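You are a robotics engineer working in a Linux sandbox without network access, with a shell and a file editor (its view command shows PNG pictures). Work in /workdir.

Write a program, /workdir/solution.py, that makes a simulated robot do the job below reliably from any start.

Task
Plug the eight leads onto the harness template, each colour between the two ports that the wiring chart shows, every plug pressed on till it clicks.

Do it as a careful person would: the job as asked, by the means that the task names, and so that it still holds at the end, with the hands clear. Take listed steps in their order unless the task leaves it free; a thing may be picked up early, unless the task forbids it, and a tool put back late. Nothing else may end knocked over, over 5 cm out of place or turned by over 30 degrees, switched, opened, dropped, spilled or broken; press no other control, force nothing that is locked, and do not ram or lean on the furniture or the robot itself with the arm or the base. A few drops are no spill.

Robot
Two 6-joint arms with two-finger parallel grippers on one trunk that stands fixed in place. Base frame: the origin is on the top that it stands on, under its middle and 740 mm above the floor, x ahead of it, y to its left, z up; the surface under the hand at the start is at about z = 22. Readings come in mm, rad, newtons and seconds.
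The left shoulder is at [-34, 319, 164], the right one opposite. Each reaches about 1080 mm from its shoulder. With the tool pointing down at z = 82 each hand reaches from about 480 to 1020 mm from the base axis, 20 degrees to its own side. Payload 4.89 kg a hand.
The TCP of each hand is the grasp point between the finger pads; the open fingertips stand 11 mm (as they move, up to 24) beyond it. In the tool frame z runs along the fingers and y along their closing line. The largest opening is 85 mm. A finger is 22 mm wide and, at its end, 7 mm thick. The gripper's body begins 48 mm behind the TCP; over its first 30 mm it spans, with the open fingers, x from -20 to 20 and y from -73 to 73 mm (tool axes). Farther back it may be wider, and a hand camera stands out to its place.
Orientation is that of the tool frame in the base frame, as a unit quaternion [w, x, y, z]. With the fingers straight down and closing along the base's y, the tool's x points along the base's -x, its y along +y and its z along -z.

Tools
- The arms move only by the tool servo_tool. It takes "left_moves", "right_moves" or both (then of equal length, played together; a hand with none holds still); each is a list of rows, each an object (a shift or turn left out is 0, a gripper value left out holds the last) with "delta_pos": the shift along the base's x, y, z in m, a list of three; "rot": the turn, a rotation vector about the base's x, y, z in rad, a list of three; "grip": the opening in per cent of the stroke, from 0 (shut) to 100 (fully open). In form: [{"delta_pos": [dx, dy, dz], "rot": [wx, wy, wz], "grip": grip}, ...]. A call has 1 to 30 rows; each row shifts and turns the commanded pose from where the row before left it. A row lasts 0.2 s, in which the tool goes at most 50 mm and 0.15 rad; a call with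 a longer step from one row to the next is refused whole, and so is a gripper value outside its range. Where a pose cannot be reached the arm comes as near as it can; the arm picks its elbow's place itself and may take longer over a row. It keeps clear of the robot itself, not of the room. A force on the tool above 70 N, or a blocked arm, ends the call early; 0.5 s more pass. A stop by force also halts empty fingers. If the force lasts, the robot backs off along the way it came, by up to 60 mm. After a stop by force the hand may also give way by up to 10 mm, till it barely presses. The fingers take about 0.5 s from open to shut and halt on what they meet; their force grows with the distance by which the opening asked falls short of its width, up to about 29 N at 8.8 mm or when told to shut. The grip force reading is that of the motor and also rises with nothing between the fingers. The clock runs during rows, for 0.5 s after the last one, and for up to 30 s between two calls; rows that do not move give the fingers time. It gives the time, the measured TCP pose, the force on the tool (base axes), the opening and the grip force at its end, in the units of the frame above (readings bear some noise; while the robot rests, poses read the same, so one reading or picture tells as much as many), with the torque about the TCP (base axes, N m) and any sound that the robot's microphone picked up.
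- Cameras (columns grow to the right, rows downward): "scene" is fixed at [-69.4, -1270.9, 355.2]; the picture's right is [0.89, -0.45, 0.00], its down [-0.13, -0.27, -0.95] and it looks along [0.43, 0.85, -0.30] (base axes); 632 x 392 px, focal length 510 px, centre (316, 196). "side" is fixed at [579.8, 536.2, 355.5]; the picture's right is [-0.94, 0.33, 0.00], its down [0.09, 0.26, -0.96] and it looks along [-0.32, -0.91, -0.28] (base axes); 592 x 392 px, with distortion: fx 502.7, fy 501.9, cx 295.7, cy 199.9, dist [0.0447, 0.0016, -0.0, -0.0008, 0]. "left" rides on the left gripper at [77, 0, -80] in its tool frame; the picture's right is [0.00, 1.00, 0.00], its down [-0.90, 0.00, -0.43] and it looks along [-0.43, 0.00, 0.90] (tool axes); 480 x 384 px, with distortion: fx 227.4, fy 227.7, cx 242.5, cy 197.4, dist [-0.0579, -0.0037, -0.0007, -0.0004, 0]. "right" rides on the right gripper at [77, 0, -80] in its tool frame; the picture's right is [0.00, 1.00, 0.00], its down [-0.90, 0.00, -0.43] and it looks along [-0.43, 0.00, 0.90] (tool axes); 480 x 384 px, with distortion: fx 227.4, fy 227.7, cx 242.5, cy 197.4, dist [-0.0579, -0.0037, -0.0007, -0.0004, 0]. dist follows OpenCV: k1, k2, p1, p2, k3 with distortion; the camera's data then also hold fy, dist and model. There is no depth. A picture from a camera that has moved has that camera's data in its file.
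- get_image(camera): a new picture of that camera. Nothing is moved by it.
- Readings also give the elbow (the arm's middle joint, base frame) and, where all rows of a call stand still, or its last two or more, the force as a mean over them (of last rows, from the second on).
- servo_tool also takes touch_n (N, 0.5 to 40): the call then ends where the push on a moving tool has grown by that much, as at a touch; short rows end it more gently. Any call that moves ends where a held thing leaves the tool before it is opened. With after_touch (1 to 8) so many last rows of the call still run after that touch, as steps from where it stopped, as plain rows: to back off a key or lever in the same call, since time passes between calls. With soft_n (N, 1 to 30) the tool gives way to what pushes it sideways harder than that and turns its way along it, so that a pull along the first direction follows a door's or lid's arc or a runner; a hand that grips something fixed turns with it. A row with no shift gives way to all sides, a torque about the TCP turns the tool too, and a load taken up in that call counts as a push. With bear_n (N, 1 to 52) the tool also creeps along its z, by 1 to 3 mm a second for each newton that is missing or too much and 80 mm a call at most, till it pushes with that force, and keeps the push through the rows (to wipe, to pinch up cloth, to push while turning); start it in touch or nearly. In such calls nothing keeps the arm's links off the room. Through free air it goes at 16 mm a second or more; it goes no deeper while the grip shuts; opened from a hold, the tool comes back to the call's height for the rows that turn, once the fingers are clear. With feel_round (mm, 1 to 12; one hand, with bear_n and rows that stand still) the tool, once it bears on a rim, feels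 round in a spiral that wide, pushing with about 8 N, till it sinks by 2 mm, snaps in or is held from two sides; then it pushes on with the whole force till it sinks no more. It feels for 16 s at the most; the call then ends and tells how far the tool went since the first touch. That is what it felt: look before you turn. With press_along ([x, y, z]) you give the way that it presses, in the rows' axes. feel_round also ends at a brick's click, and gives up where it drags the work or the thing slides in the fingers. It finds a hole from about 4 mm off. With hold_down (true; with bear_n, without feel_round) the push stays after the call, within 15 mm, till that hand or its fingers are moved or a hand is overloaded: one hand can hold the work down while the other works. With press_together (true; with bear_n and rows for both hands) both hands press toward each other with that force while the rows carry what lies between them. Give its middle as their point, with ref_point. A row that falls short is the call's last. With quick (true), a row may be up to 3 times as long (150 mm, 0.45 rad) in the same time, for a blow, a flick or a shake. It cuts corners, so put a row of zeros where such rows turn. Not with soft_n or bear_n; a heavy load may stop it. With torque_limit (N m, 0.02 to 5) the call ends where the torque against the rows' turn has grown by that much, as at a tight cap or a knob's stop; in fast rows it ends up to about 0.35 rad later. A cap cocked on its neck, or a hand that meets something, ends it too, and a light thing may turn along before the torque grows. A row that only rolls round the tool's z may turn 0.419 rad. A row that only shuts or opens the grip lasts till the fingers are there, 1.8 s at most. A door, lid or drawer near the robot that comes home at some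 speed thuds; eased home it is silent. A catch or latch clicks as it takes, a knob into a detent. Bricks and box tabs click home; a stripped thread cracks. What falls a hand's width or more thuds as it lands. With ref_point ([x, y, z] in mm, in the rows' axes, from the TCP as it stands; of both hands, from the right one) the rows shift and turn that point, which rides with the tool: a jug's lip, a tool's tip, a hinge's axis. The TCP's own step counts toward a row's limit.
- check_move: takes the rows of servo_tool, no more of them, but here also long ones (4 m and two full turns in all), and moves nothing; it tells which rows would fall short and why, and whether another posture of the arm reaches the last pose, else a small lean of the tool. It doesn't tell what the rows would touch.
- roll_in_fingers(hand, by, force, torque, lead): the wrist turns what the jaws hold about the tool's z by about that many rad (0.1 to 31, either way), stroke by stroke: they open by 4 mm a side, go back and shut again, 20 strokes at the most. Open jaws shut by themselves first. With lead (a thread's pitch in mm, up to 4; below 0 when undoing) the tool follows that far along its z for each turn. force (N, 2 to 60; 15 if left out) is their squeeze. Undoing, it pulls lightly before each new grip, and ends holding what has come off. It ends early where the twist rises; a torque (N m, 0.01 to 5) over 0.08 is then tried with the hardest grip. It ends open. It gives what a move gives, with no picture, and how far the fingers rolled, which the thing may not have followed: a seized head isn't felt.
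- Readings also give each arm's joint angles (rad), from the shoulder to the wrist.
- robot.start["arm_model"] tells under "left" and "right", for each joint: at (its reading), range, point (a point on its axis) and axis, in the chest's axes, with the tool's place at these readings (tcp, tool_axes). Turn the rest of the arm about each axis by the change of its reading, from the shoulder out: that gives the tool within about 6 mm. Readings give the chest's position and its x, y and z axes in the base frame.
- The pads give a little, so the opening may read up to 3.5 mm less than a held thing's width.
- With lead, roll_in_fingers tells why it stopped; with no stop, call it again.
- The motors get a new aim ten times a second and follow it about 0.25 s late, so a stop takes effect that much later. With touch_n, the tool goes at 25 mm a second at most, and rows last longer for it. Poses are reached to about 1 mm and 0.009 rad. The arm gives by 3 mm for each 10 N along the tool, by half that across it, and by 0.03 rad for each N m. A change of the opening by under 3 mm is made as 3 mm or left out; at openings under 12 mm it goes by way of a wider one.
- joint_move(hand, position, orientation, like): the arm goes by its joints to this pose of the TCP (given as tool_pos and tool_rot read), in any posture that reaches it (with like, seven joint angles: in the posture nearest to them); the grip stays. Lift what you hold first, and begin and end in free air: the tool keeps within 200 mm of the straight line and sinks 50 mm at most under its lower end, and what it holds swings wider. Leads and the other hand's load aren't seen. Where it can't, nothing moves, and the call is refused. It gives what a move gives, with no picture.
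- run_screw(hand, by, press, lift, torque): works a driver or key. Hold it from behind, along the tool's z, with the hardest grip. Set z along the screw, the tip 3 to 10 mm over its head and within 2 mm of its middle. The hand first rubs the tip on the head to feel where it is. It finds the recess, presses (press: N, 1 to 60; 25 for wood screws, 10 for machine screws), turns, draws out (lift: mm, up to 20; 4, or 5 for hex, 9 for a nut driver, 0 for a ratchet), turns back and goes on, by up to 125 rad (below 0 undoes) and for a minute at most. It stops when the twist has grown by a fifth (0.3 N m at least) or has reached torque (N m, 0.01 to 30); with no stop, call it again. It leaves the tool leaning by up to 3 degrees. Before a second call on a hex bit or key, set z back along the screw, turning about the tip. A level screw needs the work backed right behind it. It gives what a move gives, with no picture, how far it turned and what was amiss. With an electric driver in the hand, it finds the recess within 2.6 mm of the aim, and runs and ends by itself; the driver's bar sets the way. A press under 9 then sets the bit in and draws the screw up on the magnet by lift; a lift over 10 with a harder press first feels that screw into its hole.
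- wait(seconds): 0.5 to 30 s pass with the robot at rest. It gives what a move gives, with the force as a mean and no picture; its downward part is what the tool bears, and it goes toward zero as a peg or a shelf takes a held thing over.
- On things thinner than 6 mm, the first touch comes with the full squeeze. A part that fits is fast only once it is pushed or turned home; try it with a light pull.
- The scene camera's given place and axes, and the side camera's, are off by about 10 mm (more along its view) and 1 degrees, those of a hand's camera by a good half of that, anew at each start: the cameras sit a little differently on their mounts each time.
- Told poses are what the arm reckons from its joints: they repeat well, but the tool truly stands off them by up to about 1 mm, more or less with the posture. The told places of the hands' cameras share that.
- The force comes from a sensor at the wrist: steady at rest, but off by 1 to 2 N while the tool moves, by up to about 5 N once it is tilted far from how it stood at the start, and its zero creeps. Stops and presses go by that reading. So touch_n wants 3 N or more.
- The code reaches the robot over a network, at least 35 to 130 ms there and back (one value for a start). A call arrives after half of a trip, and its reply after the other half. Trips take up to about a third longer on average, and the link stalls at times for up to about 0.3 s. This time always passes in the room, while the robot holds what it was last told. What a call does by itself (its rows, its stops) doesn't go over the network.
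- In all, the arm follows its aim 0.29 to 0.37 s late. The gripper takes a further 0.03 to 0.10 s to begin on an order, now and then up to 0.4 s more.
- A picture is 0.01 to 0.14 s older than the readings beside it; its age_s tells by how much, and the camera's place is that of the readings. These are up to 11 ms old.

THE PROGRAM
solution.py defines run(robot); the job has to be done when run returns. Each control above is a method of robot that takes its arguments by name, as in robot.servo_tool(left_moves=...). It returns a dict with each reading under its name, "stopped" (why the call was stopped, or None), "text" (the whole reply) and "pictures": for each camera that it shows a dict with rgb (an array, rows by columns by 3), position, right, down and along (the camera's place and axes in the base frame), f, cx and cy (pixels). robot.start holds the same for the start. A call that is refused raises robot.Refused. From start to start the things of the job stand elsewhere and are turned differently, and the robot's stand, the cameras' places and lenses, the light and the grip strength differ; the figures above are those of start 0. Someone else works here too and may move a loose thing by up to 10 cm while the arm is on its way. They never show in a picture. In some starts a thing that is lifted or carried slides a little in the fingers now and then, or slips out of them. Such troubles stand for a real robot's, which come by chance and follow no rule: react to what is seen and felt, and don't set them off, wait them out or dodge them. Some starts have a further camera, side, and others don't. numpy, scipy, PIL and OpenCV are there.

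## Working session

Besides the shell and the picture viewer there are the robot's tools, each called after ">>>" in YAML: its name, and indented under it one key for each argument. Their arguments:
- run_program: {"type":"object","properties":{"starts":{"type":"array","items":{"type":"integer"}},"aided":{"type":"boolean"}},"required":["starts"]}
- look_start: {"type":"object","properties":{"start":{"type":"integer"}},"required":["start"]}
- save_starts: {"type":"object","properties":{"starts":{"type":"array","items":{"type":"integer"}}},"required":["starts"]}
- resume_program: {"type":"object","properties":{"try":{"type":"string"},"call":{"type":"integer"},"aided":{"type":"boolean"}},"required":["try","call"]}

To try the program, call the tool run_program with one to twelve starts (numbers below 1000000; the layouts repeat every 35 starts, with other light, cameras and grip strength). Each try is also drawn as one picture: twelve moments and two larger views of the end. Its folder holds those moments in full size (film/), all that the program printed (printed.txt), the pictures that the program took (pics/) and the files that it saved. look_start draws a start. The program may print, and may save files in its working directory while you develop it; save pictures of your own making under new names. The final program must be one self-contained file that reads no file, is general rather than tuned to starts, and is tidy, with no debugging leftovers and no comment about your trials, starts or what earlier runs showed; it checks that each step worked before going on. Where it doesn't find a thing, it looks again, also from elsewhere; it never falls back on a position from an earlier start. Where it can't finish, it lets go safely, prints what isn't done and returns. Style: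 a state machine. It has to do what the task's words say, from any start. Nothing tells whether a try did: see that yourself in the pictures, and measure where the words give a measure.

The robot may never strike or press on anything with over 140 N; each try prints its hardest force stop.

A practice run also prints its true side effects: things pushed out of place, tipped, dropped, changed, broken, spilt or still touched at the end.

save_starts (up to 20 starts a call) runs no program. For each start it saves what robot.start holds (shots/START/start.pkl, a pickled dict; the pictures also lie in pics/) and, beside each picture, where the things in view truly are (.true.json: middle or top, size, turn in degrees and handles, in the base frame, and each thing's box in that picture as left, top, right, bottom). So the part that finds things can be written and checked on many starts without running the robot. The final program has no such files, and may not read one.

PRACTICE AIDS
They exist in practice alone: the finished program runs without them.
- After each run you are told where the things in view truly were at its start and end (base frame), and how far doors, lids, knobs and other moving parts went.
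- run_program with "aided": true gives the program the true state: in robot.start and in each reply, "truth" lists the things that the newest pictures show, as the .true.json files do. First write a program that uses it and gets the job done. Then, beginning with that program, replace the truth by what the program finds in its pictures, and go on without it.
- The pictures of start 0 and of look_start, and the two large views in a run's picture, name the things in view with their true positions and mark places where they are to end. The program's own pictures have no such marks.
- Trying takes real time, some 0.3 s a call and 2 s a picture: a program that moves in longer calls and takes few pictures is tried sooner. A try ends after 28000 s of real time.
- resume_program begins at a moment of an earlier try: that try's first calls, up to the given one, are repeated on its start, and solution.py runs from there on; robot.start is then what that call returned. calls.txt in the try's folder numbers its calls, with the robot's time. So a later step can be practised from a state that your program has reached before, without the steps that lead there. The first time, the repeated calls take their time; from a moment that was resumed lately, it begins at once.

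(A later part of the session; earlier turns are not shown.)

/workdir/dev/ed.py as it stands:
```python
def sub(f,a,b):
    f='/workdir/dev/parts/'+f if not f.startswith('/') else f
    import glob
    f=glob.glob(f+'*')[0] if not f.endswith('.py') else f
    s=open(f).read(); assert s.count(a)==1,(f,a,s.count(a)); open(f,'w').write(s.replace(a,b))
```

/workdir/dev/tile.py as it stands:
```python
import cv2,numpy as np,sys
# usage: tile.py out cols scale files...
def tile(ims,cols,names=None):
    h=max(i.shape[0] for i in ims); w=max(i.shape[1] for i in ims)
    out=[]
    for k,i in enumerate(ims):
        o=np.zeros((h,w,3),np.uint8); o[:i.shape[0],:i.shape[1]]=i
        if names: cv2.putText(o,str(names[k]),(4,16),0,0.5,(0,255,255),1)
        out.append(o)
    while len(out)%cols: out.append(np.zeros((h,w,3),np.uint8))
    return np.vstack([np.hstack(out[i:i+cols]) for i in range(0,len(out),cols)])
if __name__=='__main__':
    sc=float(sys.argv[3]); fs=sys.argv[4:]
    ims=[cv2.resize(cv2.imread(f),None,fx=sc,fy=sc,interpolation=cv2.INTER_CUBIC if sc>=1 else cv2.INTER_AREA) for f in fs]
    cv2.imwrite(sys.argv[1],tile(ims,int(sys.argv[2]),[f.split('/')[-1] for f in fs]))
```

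```bash
cd /workdir/dev; sed -n 1,300p parts/p7_job.py
```

```text
# ---------------------------------------------------------------- the job

class State(Enum):
    MAKE_ROOM = auto()
    FIND_TEMPLATE = auto()
    READ_CHART = auto()
    SURVEY = auto()
    CHOOSE = auto()
    LOCATE = auto()
    SEARCH = auto()
    PICK = auto()
    THREAD = auto()
    SET_ASIDE = auto()
    LAY_OUT = auto()
    BRING = auto()
    PLUG_IN = auto()
    PRESS = auto()
    CHECK = auto()
    RECOVER = auto()
    WITHDRAW = auto()
    REPORT = auto()
    DONE = auto()


HANDLING = (State.PICK, State.THREAD, State.SET_ASIDE, State.LAY_OUT, State.BRING, State.PLUG_IN, State.PRESS)


class Job:
    """The state machine: each state is the method of its name, and gives the next state."""

    def __init__(self, robot):
        self.robot, self.hand = robot, Hand(robot)
        self.eyes, self.room = Eyes(self.hand), self.hand.room
        self.leads, self.lead = [], None
        self.plan = None
        self.haven = None                 # near where the held plug may be put down, and a point of its cord
        self.resume = State.MAKE_ROOM     # where to go on after a setback
        self.failed, self.setbacks = None, 0

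    @property
    def grasp(self):
        return self.plan and self.plan.grasp

    def run(self):
        state = State.MAKE_ROOM
        while state is not State.DONE:
            try:
                self.robot.note("==", state.name, self.lead and self.lead.colour)  #D
                state = getattr(self, state.name.lower())()
            except (Stuck, self.robot.Refused, ValueError, IndexError):
                self.robot.trouble(state.name, self.lead and self.lead.colour)  #D
                self.failed, self.setbacks = state, self.setbacks + 1
                if state is State.WITHDRAW:
                    state = State.REPORT
                else:
                    state = State.RECOVER if self.setbacks < ALL_PATIENCE + 5 else State.WITHDRAW

    # -------------------------------------------------------- getting to know the bench

    def make_room(self):
        """Takes the left hand up and out of the right arm's way."""
        shift = (PARKED - self.hand.reply["left_tool_pos"]) / 1000
        count = int(np.linalg.norm(shift) / 0.048) + 1
        self.hand.reply = self.robot.servo_tool(left_moves=[{"delta_pos": list(shift / count)}] * count)
        if np.linalg.norm(PARKED - self.hand.reply["left_tool_pos"]) > 50:
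            raise Stuck("the left hand is still in the way")
        return State.FIND_TEMPLATE

    def find_template(self):
        self.resume = State.FIND_TEMPLATE
        self.eyes.find_board()
        self.robot.keep("cal", (self.eyes.board, self.hand.mount, self.eyes.balance))  #D
        return State.READ_CHART

    def read_chart(self):
        self.eyes.find_wiring()
        self.leads = [Lead(colour, {name: on_board(self.eyes.board, [*PORTS[name], DISC_TOP - BOARD_TOP])
                                    for name in names}) for colour, names in self.eyes.wiring.items()]
        self.map_things()
        return State.SURVEY

    def survey(self):
        self.resume = State.SURVEY
        self.eyes.references = self.eyes.board_views()
        self.robot.keep("board", ("empty", self.robot.pics(len(self.eyes.stations))))  #D
        self.eyes.survey()
        e = self.eyes; self.robot.keep("survey", (e.bench.copy(), e.bare.copy(), dict(e.loose), self.room.layers["clutter"][1] < 0, e.chart))  #D
        self.resume = State.CHOOSE
        return State.CHOOSE

    def seats(self):
        return [lead.ports[port] for lead in self.leads for port in lead.seated]

    def map_things(self, but=None):
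        """Puts the pins and the plugs into the room's maps, but for the plug at that place."""
        self.room.put_posts("pins", PIN_TOP, 3, [lead.ports[p] for lead in self.leads for p in lead.free_ports])
        self.room.put_posts("seated", DISC_TOP + HEIGHT, RADIUS, self.seats())
        self.hand.arches = ARCHES * bool(self.seats())
        self.room.put_posts("loose", HEIGHT, RADIUS + 2, [p for places in self.eyes.loose.values() for p in places
                                                          if but is None or np.linalg.norm((p - but)[:2]) > 9])

    # -------------------------------------------------------- what to take next

    def choose(self):
        """Goes on with a lead that is half done, else takes one that lies on top and can keep off the free pins."""
        if self.hand.pops:
            return State.CHECK
        options = []
        for lead in self.leads:
            if not lead.free_ports or lead.setbacks >= PATIENCE:
                continue
            pins = [other.ports[p] for other in self.leads if other is not lead for p in other.free_ports]
            elbow_room = self.eyes.elbow_room(lead.colour)
            for lead.side in [lead.side] if lead.seated else [1, -1]:
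                clear = np.linalg.norm(lead.bow(lead.side)[:, None] - np.array(pins + [UP * 1000]), axis=-1).min()
                rest = min(resting_spots(self.hand, elbow_room, lead, p, lead.stub_wish(p))[0][0] for p in lead.free_ports)
                cost = 12 * ramp(clear, 42, 0) + rest + 40 * (lead.buried + lead.hooked) + 3 * lead.setbacks + 70 * lead.lost
                options.append((cost - 100 * len(lead.seated) - 20 * bool(lead.moves), lead.side, lead))
        if not options or self.setbacks >= ALL_PATIENCE:
            return State.WITHDRAW
        _, side, self.lead = min(options, key=lambda option: option[0])
        self.lead.side = side
        self.robot.note("options", *[f"{o[2].colour}{o[1]:+d}:{o[0]:.1f}" for o in sorted(options, key=lambda o: o[0])[:6]])  #D
        return State.LOCATE

    def locate(self):
        """Looks where the lead's loose plugs were last seen, and on the template if one is missing there."""
        lead, eyes = self.lead, self.eyes
        known = [p for p in eyes.loose[lead.colour] if lead.reaches(p)]
        view = eyes.glance(known[:2]) if known else None
        places = [p for p in eyes.loose[lead.colour] if lead.reaches(p)]
        if not (lead.seated or lead.hooked or lead.toppled) and eyes.hooked(lead.colour):
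            lead.hooked = True
            self.robot.note("hooked", lead.colour)  #D
            return State.CHOOSE
        if view and len(places) > 1 and not (lead.seated or lead.buried or lead.moves):
            whole = eyes.wholeness(view, lead.colour)
            self.robot.note("whole", whole)  #D
            if whole < 0.55:
                lead.buried = 1.0 - whole
                return State.CHOOSE
        if len(places) < len(lead.free_ports) and (lead.seated or lead.setbacks) and self.plan_for_stray(0.6):
            return State.PICK
        return State.PICK if self.plan_for(places) else State.SEARCH

    def search(self):
        """Looks for the lead all over the bench and the template, and follows up mere hints of its colour."""
        lead, eyes = self.lead, self.eyes
        centre, reach = (lead.anchor, lead.length + 25) if lead.seated else (eyes.board[:3], 700)
        self.map_things()
        if lead.seated and not lead.lost and self.plan_for(eyes.hunches(lead.colour, centre, reach)):
            return State.PICK
        eyes.survey()
        self.map_things()
        places = [p for p in eyes.loose[lead.colour] if lead.reaches(p)]
        if self.plan_for(places + eyes.hunches(lead.colour, centre, reach)):
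            return State.PICK
        if len(eyes.loose[lead.colour]) < len(lead.free_ports) and self.plan_for_stray(0.45 if lead.lost < 2 else 0.3):
            return State.PICK
        lead.lost += 1
        lead.setbacks += lead.lost - 1
        raise Stuck("no plug of that colour can be got at")

    def haven_for(self, plug):
        cord = self.eyes.cord_toward(self.lead.colour, plug.middle)
        return plug.middle, plug.middle + 55 * level(heading(plug.stub)) if cord is None else cord

    def putting_down(self, plug, grasp, haven):
        """The best plan to put a plug down, if possible at the end of its straightened cord, or None."""
        facts = self.hand, self.eyes.elbow_room(self.lead.colour), self.lead, plug, grasp
        pullable = bool(self.lead.seated) and (grasp.cover > 0 or plug.tilt < 120 and plug.stub[2] < 0.75)
        plans = [plan_setting(*facts, *haven), plan_stretching(*facts) if pullable else None]
        for plan in filter(None, plans):
            plan.cost += 8 * (pullable and not plan.stretch)
        return min(filter(None, plans), key=lambda plan: plan.cost, default=None)

    def plans_for(self, plug):
        """The ways to seat a plug or, failing that, to set it aside so that it can be taken better."""
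        hand, lead, elbow_room = self.hand, self.lead, self.eyes.elbow_room(self.lead.colour)
        self.map_things(but=plug.middle)
        if lead.hooked:
            return list(filter(None, [self.plan_to_unhook(plug, elbow_room)]))
        grasps = lead.warily(across_grasps(hand, plug))
        plans = [plan_seating(hand, lead, plug, [g for g in grasps if g.firm and (abs(g.stub) < 90) == ahead], port)
                 for port in lead.free_ports for ahead in (True, False)]
        plans = [plan for plan in plans if plan and (lead.seated or plan_lay_out(hand, elbow_room, lead, plan))]
        if not plans or plug.tilt > 60:
            pinches = lead.warily(end_pinches(hand, plug)) if 50 < plug.tilt < 120 else []
            haven, penalty = self.haven_for(plug), 4 if plans else 50
            for grasp in pinches + grasps[:2] + lead.warily(loose_grasps(hand, plug))[:2]:
                plan = self.putting_down(plug, grasp, haven)
                if plan:
                    plan.cost += penalty + 15 * (not grasp.cover)
                    plans.append(plan)
        for plan in plans:
            plan.cost += 200 * lead.shuns(plug.middle)
        return plans

    def plan_to_unhook(self, plug, elbow_room):
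        """Of a hooked lead, the plug beside the template has to pass under it, which it does only on its side."""
        lead, eyes = self.lead, self.eyes
        if not eyes.past_foot(plug.middle):
            return plan_threading(self.hand, elbow_room, lead, plug, eyes.board)
        lead.toppled = 70 < plug.tilt < 110 and self.room.beside("board", plug.middle) > 25
        other = min(eyes.loose[lead.colour], key=eyes.past_foot)
        return None if lead.toppled else plan_toppling(self.hand, elbow_room, lead, plug, eyes.board, other)

    def plan_for(self, places):
        """Looks closely at plugs on the bench and plans for the handiest; tells whether there is one."""
        lead, eyes, plans = self.lead, self.eyes, []
        self.map_things()

        def urgency(place):
            room = min(self.room.gap(place[None], ("loose",))[0], 60)
            return room - 100 * lead.shuns(place) + 200 * (lead.hooked and eyes.past_foot(place))

        for place in sorted(places[:2], key=urgency, reverse=True) + places[2:]:
            plug = eyes.examine(lead.colour, place)
            self.robot.exam(lead.colour, place, plug)  #D
            eyes.loose[lead.colour] = [p for p in eyes.loose[lead.colour] if p is not place]
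            if plug:
                eyes.loose[lead.colour].append(plug.middle)
                plans += self.plans_for(plug)
                if any(plan.cost < 25 if lead.hooked else plan.port and plan.grasp.cost < 2.5 and plan.cost < 50 for plan in plans):
                    break
        if plans:
            self.plan = min(plans, key=lambda plan: plan.cost)
            self.haven = self.haven_for(self.plan.plug)
            self.map_things(but=self.plan.plug.middle)
            self.robot.plan(self)  #D
        return bool(plans)

    def plan_for_stray(self, least):
        """Plans to take a plug of the lead off the template; tells whether there is one that likely."""
        hand, lead, eyes = self.hand, self.lead, self.eyes
        likelihood, place = eyes.stray(lead.colour, self.seats())
        self.robot.note("stray", lead.colour, likelihood, place)  #D
        if likelihood < least:
            return False
        self.map_things()
        plug, elbow_room = Plug(place, np.eye(3)), eyes.elbow_room(lead.colour)
        floor = max(place[2] - 16, BOARD_TOP + 3 * (self.room.beside("pins", place) < 28))
        port = next(iter(lead.seated), min(lead.ports, key=lambda name: np.linalg.norm(lead.ports[name] - place)))
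        _, near = resting_spots(hand, elbow_room, lead, port, lead.stub_wish(port))[0]
        if not lead.seated and eyes.loose[lead.colour]:
            near = 0.6 * eyes.loose[lead.colour][0] + 0.4 * place
        for grasp in lead.warily(loose_grasps(hand, plug, floor))[:5]:
            plan = plan_setting(hand, elbow_room, lead, plug, grasp, near, place)
            if plan:
                self.plan, self.haven = plan, (near, place)
                self.robot.plan(self)  #D
                return True
        return False

    # -------------------------------------------------------- carrying a plug

    def check_hold(self):
        if self.hand.width < RADIUS:
            raise Stuck("the fingers are empty")

    def pull(self, *way, force=7):
        """Carries the plug gently along a way on which its cord may catch."""
        if self.hand.move(*way, touch_n=force):
            raise Stuck("the cord is caught")
        self.check_hold()

    def swing(self, goal):
        """Carries the second plug to a pose, on a way with more slack each time its cord gets taut."""
        hand, lead = self.hand, self.lead
        for _ in range(3):
            if not hand.move(*plan_swing(hand, lead, self.grasp, goal), touch_n=7):
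                return self.check_hold()
            lead.kinked = min(lead.kinked + 15, 60)
            hand.move(shifted(hand.pose, 15 * unit(lead.anchor + 60 * UP - hand.pose[:3])), speed=40, rest=1)
        raise Stuck("the cord is caught")

    def let_go(self, opening):
        self.hand.grip(opening)
        self.hand.move(shifted(self.hand.pose, 32 * UP), speed=60)

    def mouth(self):
        tip, axes = self.hand.measured()
        return tip + axes @ self.grasp.mouth

    def pick(self):
        hand, grasp, lead, middle = self.hand, self.grasp, self.lead, self.plan.plug.middle
        on_template = middle[2] > BOARD_TOP
        lead.lost = 0
        hand.travel(shifted(grasp.pose, 35 * UP), opening=grasp.opening, lowest=60, rest=2)
        if hand.move(grasp.pose, speed=25, touch_n=6):
            if hand.pose[2] > grasp.pose[2] + (2.5 if grasp.cover else 6):
                raise Stuck("the fingers met something on their way down")
            hand.move(shifted(hand.pose, (0.5 if grasp.cover else 3) * UP))
        hand.shut(gently=on_template)
        for _ in range(2):
            if grasp.lean and hand.width > 2 * RADIUS + 1.5:
                hand.grip(grasp.opening)
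                hand.move(shifted(hand.pose, -1.5 * level(hand.pose[3])))
```

```bash
cd /workdir/dev; sed -n 301,600p parts/p7_job.py
```

```text
                hand.shut(gently=False)
        self.robot.snap("gripped", self)  #D
        self.check_hold()
        if grasp.cover and abs(hand.width - 2 * RADIUS) > 1.5:
            hand.grip(grasp.opening)
            raise Stuck("the plug lay askew in the fingers")
        self.eyes.loose[lead.colour] = [p for p in self.eyes.loose[lead.colour] if p is not middle]
        start, tight = hand.pose, 20 - self.room.beside("board", middle)
        if tight > 0 and not on_template:
            ways = level(np.arange(0, 360, 15.0))
            start = shifted(start, ways[self.room.beside("board", middle + 30 * ways).argmax()] * tight + 2 * UP)
            self.pull(start)
        if on_template:
            self.pull(shifted(start, 14 * UP), force=28)
        inward = unit((self.haven[1] - start[:3]) * [1, 1, 0]) * (tight < 0)
        self.pull(shifted(start, 15 * UP), shifted(start, 40 * UP + 6 * inward))
        if not self.plan.port:
            return State.THREAD if self.plan.thread else State.SET_ASIDE
        return State.BRING if lead.seated else State.LAY_OUT

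    def stretch(self, pose):
        """Pulls the kinks out of the cord above that pose; gives the pose at which to put the plug down then."""
        hand, lead = self.hand, self.lead
        out = level(heading(pose[:3] + tool_axes(pose) @ self.grasp.mouth - lead.anchor))
        poses = np.array([shifted(pose, by * out) for by in np.arange(-24, 45, 2.0)])
        raised = poses + [0, 0, STRETCH_HEIGHT, 0, 0]
        self.swing(raised[0])
        hand.move(raised[0], rest=2)
        if hand.move(raised[np.argmax(np.r_[hand.margin(raised[1:], RELEASE) < 2, True])], speed=8, touch_n=3):
            lead.kinked = 0.0
        self.check_hold()
        too_far = (poses - hand.pose)[:, :3] @ out + EASE
        room = np.minimum(*(hand.margin(poses + np.r_[by * level(pose[3]) + UP, 0, 0], RELEASE) for by in (0, self.grasp.tipping)))
        self.robot.note("stretched", (hand.pose - pose)[:3] @ out - EASE)  #D
        return poses[np.argmin(abs(too_far) + 100 * (room < 2) + 200 * (too_far > EASE - 4))]

    def tip_upright(self):
        """Presses the leaning plug's rim on the bench and drags its top till it stands."""
        count = int(self.grasp.tipping / 1.5) + 1
        step = level(self.hand.pose[3]) * self.grasp.tipping / count / 1000
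        self.hand.send([{}] * 3 + [{"delta_pos": list(step)}] * count, bear_n=9, press_along=[0, 0, -1])

    def set_aside(self):
        """Puts the held plug down on the bench, upright if the hold allows, where it can be taken better."""
        hand, lead, plan = self.hand, self.lead, self.plan
        if plan.port:
            plan = self.putting_down(plan.plug, plan.grasp, self.haven)
        if plan is None:
            raise Stuck("there is no place to put the plug down")
        self.robot.note("setting", plan.pose, plan.stretch, "lean", plan.grasp.lean, "from", self.haven)  #D
        pose = plan.pose
        if plan.stretch:
            pose = self.stretch(pose)
            hand.move(shifted(pose, STRETCH_HEIGHT * UP), shifted(pose, 10 * UP), speed=40, rest=2)
        elif lead.seated:
            self.swing(shifted(pose, 20 * UP))
        else:
            height = max(hand.pose[2], 45)
            self.pull(*hand.route(shifted(pose, 20 * UP), RELEASE, height, over_board=height - 20))
        hand.move(shifted(pose, -1.5 * UP), speed=12, touch_n=3)
        self.robot.note("set at", hand.pose[2] - pose[2])  #D
        if plan.grasp.lean:
            self.tip_upright()
        self.robot.snap("set", self)  #D
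        place = self.mouth() * [1, 1, 0] + UP * BODY_MIDDLE
        self.eyes.loose[lead.colour].insert(0, place)
        if self.failed in (State.PICK, State.LAY_OUT) and not lead.seated:
            lead.shunned = place
        self.let_go(max(hand.width + 6, RELEASE))
        lead.moves += 1
        lead.setbacks += lead.moves > 3
        self.failed = None
        return State.CHOOSE

    def thread(self):
        """Draws the toppled plug under the template, well behind its foot, and then out at the near edge."""
        hand, lead, board = self.hand, self.lead, self.eyes.board
        along = [(-155, -110, 70), (-155, 40, 70), (-205, 150, 45), (-255, 250, 25), (-275, 330, 25)]
        over, corner = [(-175, 20, 160), (-175, -130, 180)], [(-215, -190, 100)]
        out = [(-290, -260, 45), (-350, -400, 25)]
        for force in (10, 13, 16):
            hand.move(*way_round(hand, board, along[:1]), speed=80, rest=1)
            stalled = hand.move(*way_round(hand, board, along[1:]), speed=20, touch_n=force)
            self.robot.snap("along", self)  #D
            self.check_hold()
            hand.move(*way_round(hand, board, (along[:1] if stalled else over) + corner), speed=80, rest=1)
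            stalled = hand.move(*way_round(hand, board, out), speed=20, touch_n=force)
            self.robot.snap("out", self)  #D
            self.check_hold()
            if not stalled:
                lead.hooked, lead.toppled = False, True
                self.eyes.loose[lead.colour] = []
                return State.SET_ASIDE
            hand.move(*way_round(hand, board, corner), speed=80, rest=1)
        raise Stuck("the cord is caught")

    def lift_lead(self, high):
        """Gets the lead out from under the template if need be, and raises it till it hangs free."""
        hand, plan, lead = self.hand, self.plan, self.lead
        others = [p for p in self.eyes.loose[lead.colour] if np.linalg.norm(p - plan.plug.middle) < lead.length + 20]
        other = (others or [self.haven[1]])[0]
        if others and (drawing := plan_drawing(hand, lead, plan.plug, other)):
            self.pull(*drawing)
            self.haven = self.mouth(), other
            self.robot.snap("drawn", self)  #D
        self.robot.note("layout", len(plan.way), "drawn" if self.haven[1] is other and others else "")  #D
        if hand.move(*plan_peeling(hand, plan.grasp, other, high), touch_n=7):
            self.robot.snap("tug", self)  #D
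            self.pull(hand.pose, *plan_tug(hand, lead), force=9)
            self.haven = self.mouth(), other
            self.pull(*plan_peeling(hand, plan.grasp, (other + 2 * hand.pose[:3]) / 3, high))
        self.check_hold()

    def lay_out(self):
        """Lifts the whole lead, drags its other plug upright on the bench and brings the held one over its pin."""
        hand, plan, lead = self.hand, self.plan, self.lead
        high, down, *way = plan.way
        self.lift_lead(high)
        self.eyes.lifted(lead.colour)
        for each in self.leads:
            each.buried = 0.0
        self.eyes.loose[lead.colour] = [plan.spot + UP * BODY_MIDDLE]
        self.haven = 0.65 * plan.spot + 0.35 * lead.ports[plan.port], plan.spot
        hand.travel(high, lowest=high[2], speed=130, rest=4)
        self.check_hold()
        hand.move(down, speed=50, rest=4)
        self.pull(*way[:-2])
        hand.move(*way[-2:], speed=50, rest=2)
        return State.PLUG_IN

    def bring(self):
        """Swings the second plug over to its pin."""
        hover = self.grasp.over(self.lead.ports[self.plan.port] + UP * HOVER, self.plan.yaw)
        self.swing(hover)
        self.hand.move(hover, rest=2)
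        return State.PLUG_IN

    # -------------------------------------------------------- seating a plug

    def feel(self, reach, aim):
        """Feels round for the pin and pushes; tells whether the plug sank or was held, and that near the aim."""
        ended = self.hand.send([{}] * 3, bear_n=PUSH, feel_round=reach, press_along=[0, 0, -1]) or ""
        self.robot.note("felt", (self.mouth() - self.lead.ports[self.plan.port]) @ spin(self.plan.yaw), self.hand.clicks)  #D
        self.check_hold()
        return "sank" in ended and np.linalg.norm((self.mouth() - aim)[:2]) < 4

    def plug_in(self):
        """Feels the plug onto its pin and pushes; lets go of it once it has clicked or the pin holds it."""
        hand, grasp, plan = self.hand, self.grasp, self.plan
        aim = self.lead.ports[plan.port] + UP * (PIN_TOP - DISC_TOP + 4)
        self.robot.snap("hover", self)  #D
        hand.clicks = 0
        for reach in (4, 4, 7):
            self.check_hold()
            hand.move(grasp.over(aim, plan.yaw), speed=25, touch_n=5)
            if all(hand.clicks or self.feel(wide, aim) for wide in (reach, 4)) or hand.clicks:
                self.let_go(RELEASE)
                return State.PRESS
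            self.robot.snap("missed", self)  #D
            off = self.mouth() - aim
            if off[2] < -8:
                aim = aim - 3.5 * unit(off * [1, 1, 0])
            hand.move(shifted(hand.pose, UP * (6 - off[2])), speed=25, rest=1)
        raise Stuck("the plug does not find its pin")

    def touch_top(self, port, turn=0):
        """Brings the shut fingers down on the plug at a port; gives how far it stands proud, or None without one."""
        hand, top = self.hand, port + UP * HEIGHT
        options = np.array([(*top, yaw, pitch) for pitch in (0, 15, -15, 25, -25, 35, -35, 45)
                            for yaw in np.r_[hand.pose[3], hand.arm.bearing(top) + np.arange(-160, 161, 20)]])
        options[:, :3] += tool_axes(options)[:, :, 0] * FINGER_HALF_WIDTH * np.sign(options[:, 4:])
        room = np.minimum(hand.margin(options + [0, 0, 4, 0, 0], 0), hand.margin(options + [0, 0, 20, 0, 0], 0))
        costs = abs(options[:, 4]) + abs(abs(options[:, 3] - hand.pose[3]) - turn) / 15 + 1000 * (room < 3)
        pose = options[np.argmin(costs + 100 * ramp(hand.leeway(options, HARDEST_PUSH), 4, -12))]
        hand.travel(shifted(pose, 15 * UP), opening=0, rest=2)
        return hand.pose[2] - pose[2] if hand.move(shifted(pose, -3 * UP), speed=12, touch_n=5) else None

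    def push_home(self, proud):
        """Presses on the touched plug harder and harder, and rocks it on the way, till it clicks or is down."""
        hand, lowest = self.hand, self.hand.measured()[0][2] - proud - 2
        steps = [-2 * UP] * 5 + [3 * level(a) for a in (0.0, 180.0, 180.0, 0.0, 90.0, 270.0, 270.0, 90.0)] + [-1.5 * UP] * 6
        with contextlib.suppress(Stuck):
            for step in steps:
                if hand.clicks or hand.force[2] > HARDEST_PUSH or hand.measured()[0][2] < lowest:
                    break
                hand.move(shifted(hand.pose, step), speed=10)
        self.robot.note("pressed", hand.force, hand.measured()[0], hand.clicks)  #D

    def back_off(self):
        self.hand.move(np.r_[self.hand.pose[:2], DISC_TOP + HEIGHT + 35, self.hand.pose[3:]], speed=60, rest=1)

    def press(self):
        """Presses on the plug's top with the shut fingers, unless it has clicked already."""
        hand, plan, lead = self.hand, self.plan, self.lead
        for turn in (0, 90):
            if hand.clicks:
                break
            proud = self.touch_top(lead.ports[plan.port], turn)
            self.robot.note("top", proud)  #D
            on_pin = proud is not None and 0.8 < proud < 8.5
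            if on_pin:
                self.push_home(proud)
            self.back_off()
            if not on_pin:
                break
        if not hand.clicks:
            raise Stuck("the plug did not click")
        lead.seated[plan.port] = plan.yaw + self.grasp.stub
        lead.moves, lead.shunned, self.failed = 0, None, None
        self.robot.note("seated", lead.colour, plan.port)  #D
        if not lead.free_ports:
            self.eyes.lifted(lead.colour)
        self.map_things()
        return State.CHOOSE

    def check(self):
        """After a plug was heard to come off, feels which ones still sit and presses home those that stand proud."""
        hand = self.hand
        for lead, port in [(lead, port) for lead in self.leads for port in lead.seated]:
            hand.clicks, proud = 0, self.touch_top(lead.ports[port])
            self.robot.note("checked", lead.colour, port, proud)  #D
            if proud is not None and proud > 1.8:
                self.push_home(proud)
            self.back_off()
            if proud is None or proud > 3.5 and not hand.clicks:
                del lead.seated[port]
                lead.setbacks += 1
        hand.pops = 0
        self.map_things()
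        return State.CHOOSE

    # -------------------------------------------------------- when something goes wrong, and at the end

    def free_hand(self):
        """Lowers what the hand holds as far as it can, lets go and rises."""
        hand = self.hand
        if hand.opening == 0 and hand.width > RADIUS:
            poses = hand.pose - np.outer(np.arange(0, hand.pose[2], 4.0), [0, 0, 1, 0, 0])
            poses = poses[:np.argmax(np.r_[hand.margin(poses, RELEASE) < 6, True])]
            if len(poses):
                hand.move(poses[-1], touch_n=4)
        hand.grip(max(RELEASE, hand.width + 8))
        hand.move(shifted(hand.pose, UP * max(100 - hand.pose[2], 10)), speed=60, rest=1)

    def recover(self):
        """Puts a plug that is still held down on the bench, else frees the hand and has things looked at again."""
        hand, lead, handled = self.hand, self.lead, self.failed in HANDLING
        self.robot.snap("trouble", self)  #D
        hand.follow()
        if lead:
            lead.setbacks += 1
        if handled:
            lead.failures.append(self.grasp.pose)
            if hand.opening == 0 and hand.width > RADIUS and self.failed is not State.SET_ASIDE:
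                return State.SET_ASIDE
            if self.room.beside("board", hand.pose) > 5:
                self.eyes.loose[lead.colour].insert(0, hand.pose[:3] * [1, 1, 0] + UP * BODY_MIDDLE)
        self.free_hand()
        self.failed = None
        return self.resume

    def withdraw(self):
        self.free_hand()
        if self.leads:
            self.hand.travel(np.r_[self.eyes.board[:3] + [20, 0, 170], 0, 15], opening=STROKE, lowest=120, rest=1)
            self.eyes.board_views(); self.robot.keep("board", ("end", self.robot.pics(len(self.eyes.stations))))  #D
        return State.REPORT

    def report(self):
        missing = [f"the {lead.colour} plug at {port}" for lead in self.leads for port in lead.free_ports]
        if not self.leads:
            print("Not done: no lead is plugged on, as the template or the chart could not be read.")
        else:
            print(f"Not done: {', '.join(missing)}." if missing else "All eight leads are plugged on.")
        return State.DONE


def run(robot):
    Job(robot).run()
```

```bash
cd /workdir/dev; python st1.py 035 251 2>&1 | cut -c1-400; grep -v '^ *[0-9]* *\(servo\|get_image\)' ../runs/035_start251/trace.txt | cut -c1-220 | tail -70; cat ch2.py; cat x12.py
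```

```text
== 035_start251 280
   blue@37 S [60a] L10 S [35a] !THRE:one@87 y0.05 T128 [-40x] !PICK:down@108 y0.06 T118 [0x] y0.01 L0 [66a] y0.0 L-0 [59a] y0.02 L-2 [66a] y0.06 L0 [66a]
235 415.1 4  [188.3, -774.7, 64.6] F [0.9, 0.1, -0.1] M [0.0, 0.14, -0.03] op 85.1 0.1  
236 pic
237 416.7 4  [319.3, -810.5, 56.3] F [0.1, 0.2, -0.2] M [-0.04, 0.04, -0.02] op 85.1 0.1  
238 pic
# exam blue [ 274.8 -717.1   11. ] [ 275.8 -717.2    8.3] t90 top98 stub-172/-2 m0.83 [(303, 90), (453, 90), (472, 91)]
# plan blue grasp [ 273.8 -703.     3.2  -82.    -6. ] op 30.0 beta 66.27 stub -91.74 cost 0.67 aside [ 303.7 -699.    25.7  -95.4   66.3] 52.4
# == PICK blue
239 419.5 6  [273.3, -700.4, 62.3] F [0.65, 0.56, -0.05] M [-0.01, 0.14, -0.01] op 30.3 0.0  
240 421.9 8 {'touch_n': 6} [273.3, -700.5, 27.9] F [0.8, 0.4, 0.4] M [-0.06, 0.15, -0.02] op 30.3 0.0  
241 423.4 1  [273.3, -700.5, 28.0] F [0.9, 0.28, 0.55] M [-0.08, 0.18, -0.03] op 15.9 28.8  
242 pic
# snap gripped 242
243 425.9 2 {'touch_n': 7} [267.2, -699.8, 67.8] F [1.3, 0.4, -0.8] M [-0.1, 0.18, -0.05] op 15.9 29.0  
# == SET_ASIDE blue
# setting [ 303.7 -699.    25.7  -95.4   66.3] False lean 18 from (array([ 275.8, -717.2,    8.3]), array([ 225. , -698.5,    0. ]))
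244 427.5 4 {'touch_n': 7} [282.5, -710.5, 66.8] F [0.1, -0.5, -0.3] M [0.07, 0.03, 0.03] op 15.9 28.9  
245 429.2 5 {'touch_n': 7} [298.3, -720.7, 58.1] F [-0.9, -0.7, -0.4] M [0.08, -0.03, -0.09] op 15.9 29.0  
246 430.2 1 {'touch_n': 7} [301.4, -721.5, 55.9] F [-1.2, -0.9, -0.2] M [0.06, -0.03, -0.14] op 15.9 29.0  
247 432.8 9 {'touch_n': 3} [301.2, -721.7, 36.8] F [-1.1, -1.3, 0.6] M [0.05, -0.02, -0.12] op 15.9 28.3 stopped in row 9 (right hand): TOUCH 
# set at 1.32
248 435.4 9 {'bear_n': 9, 'press_along': [0, 0, -1]} [300.6, -729.2, 35.7] F [-2.3, 1.9, 4.0] M [0.25, 0.04, -0.07] op 15.9 28.9  
249 pic
# snap set 249
250 437.0 1  [300.6, -729.3, 35.7] F [-0.9, -0.78, -0.19] M [0.07, -0.01, -0.1] op 25.5 0.1  
251 438.3 3  [300.9, -729.8, 66.2] F [-0.9, -0.8, -0.8] M [0.13, -0.04, -0.12] op 25.5 0.1  
# == CHOOSE blue
# options blue+1:26.8 blue-1:37.8
# == LOCATE blue
252 440.9 9  [306.8, -784.9, 111.7] F [0.4, 0.1, -0.3] M [-0.03, 0.08, 0.0] op 85.1 0.1  
253 pic
254 444.5 13  [355.1, -483.0, 137.5] F [-0.1, -1.1, -0.3] M [0.14, -0.03, 0.01] op 85.1 0.0  
255 pic
256 446.9 8  [275.0, -536.5, 144.8] F [0.5, 0.1, -0.6] M [-0.02, 0.09, 0.02] op 85.1 0.0  
257 pic
258 449.1 7  [290.0, -358.1, 144.8] F [0.4, -0.4, -0.3] M [0.07, 0.05, 0.0] op 85.1 0.1  
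259 pic
260 450.8 4  [395.3, -358.2, 144.2] F [-0.1, 0.0, -0.6] M [-0.01, -0.02, 0.0] op 85.1 0.1  
261 pic
# stray blue 0.06 [ 305.5 -546.4   30.2]
262 453.7 9  [354.9, -711.9, 95.8] F [1.0, 0.4, -0.4] M [-0.06, 0.16, 0.0] op 85.1 0.0  
263 pic
264 455.4 4  [233.3, -760.9, 64.7] F [0.7, 0.2, 0.0] M [-0.02, 0.08, 0.01] op 85.1 0.1  
265 pic
266 457.2 5  [376.5, -786.7, 81.8] F [0.2, -0.1, -0.7] M [0.03, 0.06, 0.0] op 85.1 0.0  
267 pic
# exam blue [ 294.9 -697.8   11. ] [ 295.6 -698.1    8.2] t90 top114 stub-156/0 m0.82 [(313, 90), (473, 91), (475, 91)]
# plan blue grasp [ 289.7 -685.     3.2  -66.    -6. ] op 30.0 beta 66.43 stub -89.95 cost 0.67 aside [ 326.7 -725.9   25.7 -116.8   66.4] 52.91
# == PICK blue
268 460.3 6  [288.4, -682.4, 62.3] F [0.6, 0.06, -0.22] M [0.02, 0.16, -0.01] op 30.3 0.0  
269 462.6 8 {'touch_n': 6} [288.6, -682.9, 27.0] F [0.6, 0.2, 0.7] M [-0.03, 0.11, -0.01] op 30.3 0.0  
270 463.8 1  [288.7, -682.8, 27.2] F [1.0, 0.25, 0.91] M [-0.05, 0.13, -0.03] op 15.9 29.0  
271 pic
# snap gripped 271
272 466.2 2 {'touch_n': 7} [282.7, -683.9, 67.1] F [1.0, 0.2, -1.0] M [-0.06, 0.13, -0.02] op 15.9 28.7  
# == SET_ASIDE blue
# setting [ 326.7 -725.9   25.7 -116.8   66.4] False lean 18 from (array([ 295.6, -698.1,    8.2]), array([ 241.5, -693.2,    0. ]))
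273 468.1 4 {'touch_n': 7} [299.0, -707.2, 67.0] F [0.0, -0.3, -0.8] M [0.04, 0.02, 0.0] op 15.9 28.5  
274 470.2 5 {'touch_n': 7} [311.5, -733.8, 60.7] F [-0.6, -0.7, -0.4] M [0.03, -0.05, -0.02] op 15.9 29.0  
275 471.5 3 {'touch_n': 7} [316.2, -746.2, 55.1] F [-1.1, -1.7, -0.4] M [0.1, -0.07, -0.02] op 15.9 27.9  
276 474.1 9 {'touch_n': 3} [316.9, -746.0, 36.3] F [-1.0, -1.5, 1.1] M [0.03, -0.06, -0.01] op 15.9 28.7 stopped in row 9 (right hand): TOUCH 
# set at 0.9
277 476.6 9 {'bear_n': 9, 'press_along': [0, 0, -1]} [313.7, -751.8, 35.7] F [-0.7, 0.8, 6.3] M [0.25, -0.12, -0.01] op 15.9 29.5  
278 pic
# snap set 278
279 478.3 1  [313.7, -751.8, 35.6] F [-1.03, -1.37, 0.04] M [0.03, -0.05, -0.06] op 26.3 0.1  
280 479.7 3  [313.1, -753.5, 65.8] F [-1.1, -1.7, -0.7] M [0.14, -0.11, -0.04] op 26.3 0.0  
# == CHOOSE blue
# == WITHDRAW blue
# == REPORT blue
# real 712 cpu 25 sim 479.7
from ed import sub
import glob
def between(part,a,b,new):
    f=glob.glob(f'/workdir/dev/parts/{part}*')[0]; s=open(f).read(); i=s.index(a); j=s.index(b,i) if b else len(s)
    open(f,'w').write(s[:i]+new+s[j:])
import os; os.environ['OMP_NUM_THREADS']=os.environ['OPENBLAS_NUM_THREADS']='1'
import sys; sys.path.insert(0,'/workdir/dev')
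import core, harness
from core import *
harness.LIMIT=1100
S=int(os.getcwd().split('start')[1]); TEAR=280<=S<315
class J(Job):
    def survey(self):
        r=Job.survey(self)
        for l in self.leads: l.setbacks=99 if l.colour!='blue' else PATIENCE-5
        return r
    def plan_to_unhook(self,plug,er):
        if TEAR:
            self.lead.toppled=True
            if self.eyes.past_foot(plug.middle): return None
        return Job.plan_to_unhook(self,plug,er)
    def thread(self):
        if not TEAR: return Job.thread(self)
        h,b=self.hand,self.eyes.board
        h.move(*way_round(h,b,[(-155,-110,70)]),speed=80,rest=1)
        h.move(*way_round(h,b,[(-155, 40, 70), (-205, 150, 45), (-255, 250, 25)]),speed=20,touch_n=5)
        for k in range(40):
            h.move(shifted(h.pose,2.5*level(110.)),speed=12,rest=0)
            if k%8==0: self.robot.snap('tear',self)
            if h.width<8 or np.linalg.norm(h.force)>55: break
        self.robot.snap('tear',self)
        return State.REPORT
    def lay_out(self):
        self.lift_lead(self.plan.way[0]); self.robot.note('free'); return State.REPORT
    def withdraw(self): return State.REPORT
run=harness.guarded(lambda R:J(R).run())
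```

```bash
cd /workdir/dev; grep '^#' ../runs/035_start251/trace.txt | grep -v snap | cut -c1-200 | sed -n 1,140p; cat pv.py; cat tr.py
```

```text
# == MAKE_ROOM None
# == FIND_TEMPLATE None
# == READ_CHART None
# == SURVEY None
# == CHOOSE None
# options blue+1:34.8 blue-1:44.8
# == LOCATE blue
# hooked blue
# == CHOOSE blue
# options blue+1:74.8 blue-1:84.8
# == LOCATE blue
# whole 0.81
# exam blue [ 460.1 -608.4   11. ] [ 459.7 -608.6   11.8] t1 top-23 stub136/1 m0.90 [(163, 1), (376, 89), (394, 88)]
# plan blue grasp [ 460.  -607.8   15.2 -108.8  -15. ] op 30.0 beta 60 stub 263.77 cost 2.58 aside [ 392.5 -694.6   11.6 -130.8   60. ] 7.28
# == PICK blue
# == SET_ASIDE blue
# setting [ 392.5 -694.6   11.6 -130.8   60. ] False lean 0.0 from (array([ 459.7, -608.6,   11.8]), array([ 424.5, -577. ,    0. ]))
# set at 1.88
# == CHOOSE blue
# options blue+1:54.8 blue-1:64.8
# == LOCATE blue
# exam blue [ 388.8 -688.5   11. ] [ 390.  -690.4    8.1] t91 top-149 stub121/10 m0.87 [(198, 91), (362, 91), (369, 91)]
# exam blue [ 173.2 -569.3   11. ] [ 174.3 -570.3   12. ] t0 top-58 stub29/-0 m0.91 [(147, 0), (390, 90), (415, 90)]
# plan blue grasp [ 166.3 -571.5   10.9    9.1   35.1] op 30.0 beta 35.0 stub 20.0 cost 2.24 aside [ 193.5 -728.9   10.9   35.8   35. ] 3.3
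# == PICK blue
# == THREAD blue
# !! THREAD blue stopped in row 8 (right hand): the held thing left the tool; the commanded pose is now the measured one
# == RECOVER blue
# == CHOOSE blue
# options blue+1:57.8 blue-1:67.8
# == LOCATE blue
# stray blue 0.05 [ 233.5 -546.2   30.2]
# exam blue [ 135.8 -727.1   11. ] [ 135.5 -726.2   19.1] t128 top14 stub156/-45 m0.74 [(335, 128), (424, 117), (523, 88)]
# plan blue grasp [ 135.5 -726.2    8.3 -165.9   35. ] op 36.0 beta -40.0 stub 180.0 cost 8.72 aside [ 194.2 -732.9    9.1 -124.2  -40. ] 11.75
# == PICK blue
# !! PICK blue the fingers met something on their way down
# == RECOVER blue
# == CHOOSE blue
# options blue+1:60.8 blue-1:70.8
# == LOCATE blue
# stray blue 0.06 [ 233.5 -544.7   30.2]
# exam blue [ 136.7 -727.7   11. ] [ 133.2 -728.2   19. ] t118 top8 stub4/62 m0.70 [(393, 118), (524, 88), (530, 90)]
# plan blue grasp [ 133.2 -728.2    3.2    7.6    0. ] op 36.0 beta 0.0 stub -3.57 cost 7.09 aside [ 200.1 -724.2    2.    59.4    0. ] 9.64
# == PICK blue
# == THREAD blue
# == SET_ASIDE blue
# setting [ 200.1 -724.2    2.    59.4    0. ] False lean 0.0 from (array([ 133.2, -728.2,   19. ]), array([ 117., -676.,    0.]))
# set at 2.9
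# == CHOOSE blue
# options blue+1:20.8 blue-1:30.8
# == LOCATE blue
# stray blue 0.01 [ 317.6 -510.4   38.2]
# exam blue [ 217.3 -729.7   11. ] [ 218.3 -729.4    8.6] t90 top105 stub-165/0 m0.83 [(299, 90), (455, 91), (455, 91)]
# plan blue grasp [ 214.5 -715.5    3.2  -74.9   -6. ] op 30.0 beta 66.27 stub -89.97 cost 0.67 aside [ 245.8 -701.8   25.6  -92.9   66.3] 52.46
# == PICK blue
# == SET_ASIDE blue
# setting [ 245.8 -701.8   25.6  -92.9   66.3] False lean 18 from (array([ 218.3, -729.4,    8.6]), array([ 168. , -707.5,    0. ]))
# set at -0.22
# == CHOOSE blue
# options blue+1:20.8 blue-1:31.2
# == LOCATE blue
# stray blue 0.0 [ 493.9 -251.5   50.2]
# exam blue [ 243.8 -707.5   11. ] [ 244.1 -707.7    8.4] t91 top101 stub-169/-0 m0.81 [(327, 91), (519, 91), (520, 90)]
# plan blue grasp [ 241.2 -693.6    3.2  -78.5   -6. ] op 30.0 beta 59.19 stub -90.14 cost 1.4 aside [ 284.1 -715.8   24.7 -112.1   59.2] 52.91
# == PICK blue
# == SET_ASIDE blue
# setting [ 284.1 -715.8   24.7 -112.1   59.2] False lean 26 from (array([ 244.1, -707.7,    8.4]), array([ 193.5, -690.2,    0. ]))
# set at 0.72
# == CHOOSE blue
# options blue+1:23.8 blue-1:34.2
# == LOCATE blue
# stray blue 0.02 [ 302.6 -510.4   42.2]
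# exam blue [ 274.8 -717.1   11. ] [ 275.8 -717.2    8.3] t90 top98 stub-172/-2 m0.83 [(303, 90), (453, 90), (472, 91)]
# plan blue grasp [ 273.8 -703.     3.2  -82.    -6. ] op 30.0 beta 66.27 stub -91.74 cost 0.67 aside [ 303.7 -699.    25.7  -95.4   66.3] 52.4
# == PICK blue
# == SET_ASIDE blue
# setting [ 303.7 -699.    25.7  -95.4   66.3] False lean 18 from (array([ 275.8, -717.2,    8.3]), array([ 225. , -698.5,    0. ]))
# set at 1.32
# == CHOOSE blue
# options blue+1:26.8 blue-1:37.8
# == LOCATE blue
# stray blue 0.06 [ 305.5 -546.4   30.2]
# exam blue [ 294.9 -697.8   11. ] [ 295.6 -698.1    8.2] t90 top114 stub-156/0 m0.82 [(313, 90), (473, 91), (475, 91)]
# plan blue grasp [ 289.7 -685.     3.2  -66.    -6. ] op 30.0 beta 66.43 stub -89.95 cost 0.67 aside [ 326.7 -725.9   25.7 -116.8   66.4] 52.91
# == PICK blue
# == SET_ASIDE blue
# setting [ 326.7 -725.9   25.7 -116.8   66.4] False lean 18 from (array([ 295.6, -698.1,    8.2]), array([ 241.5, -693.2,    0. ]))
# set at 0.9
# == CHOOSE blue
# == WITHDRAW blue
# == REPORT blue
# real 712 cpu 25 sim 479.7
import sys,cv2,numpy as np
from harness import loadlog
from tile import tile
# usage: pv.py run:n,n,n run:n ... (nearest picture at or after n)
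ims=[]
for a in sys.argv[1:]:
    run,ns=a.split(':'); L,P=loadlog('../runs/'+run)
    for n in ns.split(','):
        n=min([k for k in P.order if k>=int(n)] or [P.order[-1]]); im=P[n]['rgb'][:,:,::-1].copy()
        cv2.putText(im,f'{run[4:]} {n}',(3,14),0,0.5,(0,255,255),1); ims.append(im)
cv2.imwrite('a.png',tile(ims,3))
import sys,re
for a in sys.argv[1:]:
    run,lo,hi=a.split(':'); n=0; print('--',a)
    for l in open(f'/workdir/runs/{run.replace("_","_start")}/trace.txt'):
        if l[0].isdigit(): n=int(l.split()[0])
        if int(lo)<=n<=int(hi) and not l.strip().endswith('pic') and not l.startswith(('# ==','# snap','# opt')):
            l=l.split("[\x27head pan")[0].split("[\x27hardest")[0]; l=re.sub(r"\[?'stops so far[^']*'\]?|\(right hand\)|'press_along': \[0, 0, -1\]|the force on the tool|\(the readings[^)]*\)",'',l)
            l=re.sub(r'^(\d+) [\d.]+ ',r'\1 ',l); l=re.sub(r'M \[[^]]*\] ','',l); l=re.sub(r'(\.\d)\d+',r'\1',l)
            print(re.sub(' +',' ',l).strip()[:170])
```

```bash
cd /workdir/dev; python pv.py 035_start251:249,253,263,278 035_start251:170,200 && echo ok
```

```text
ok
```

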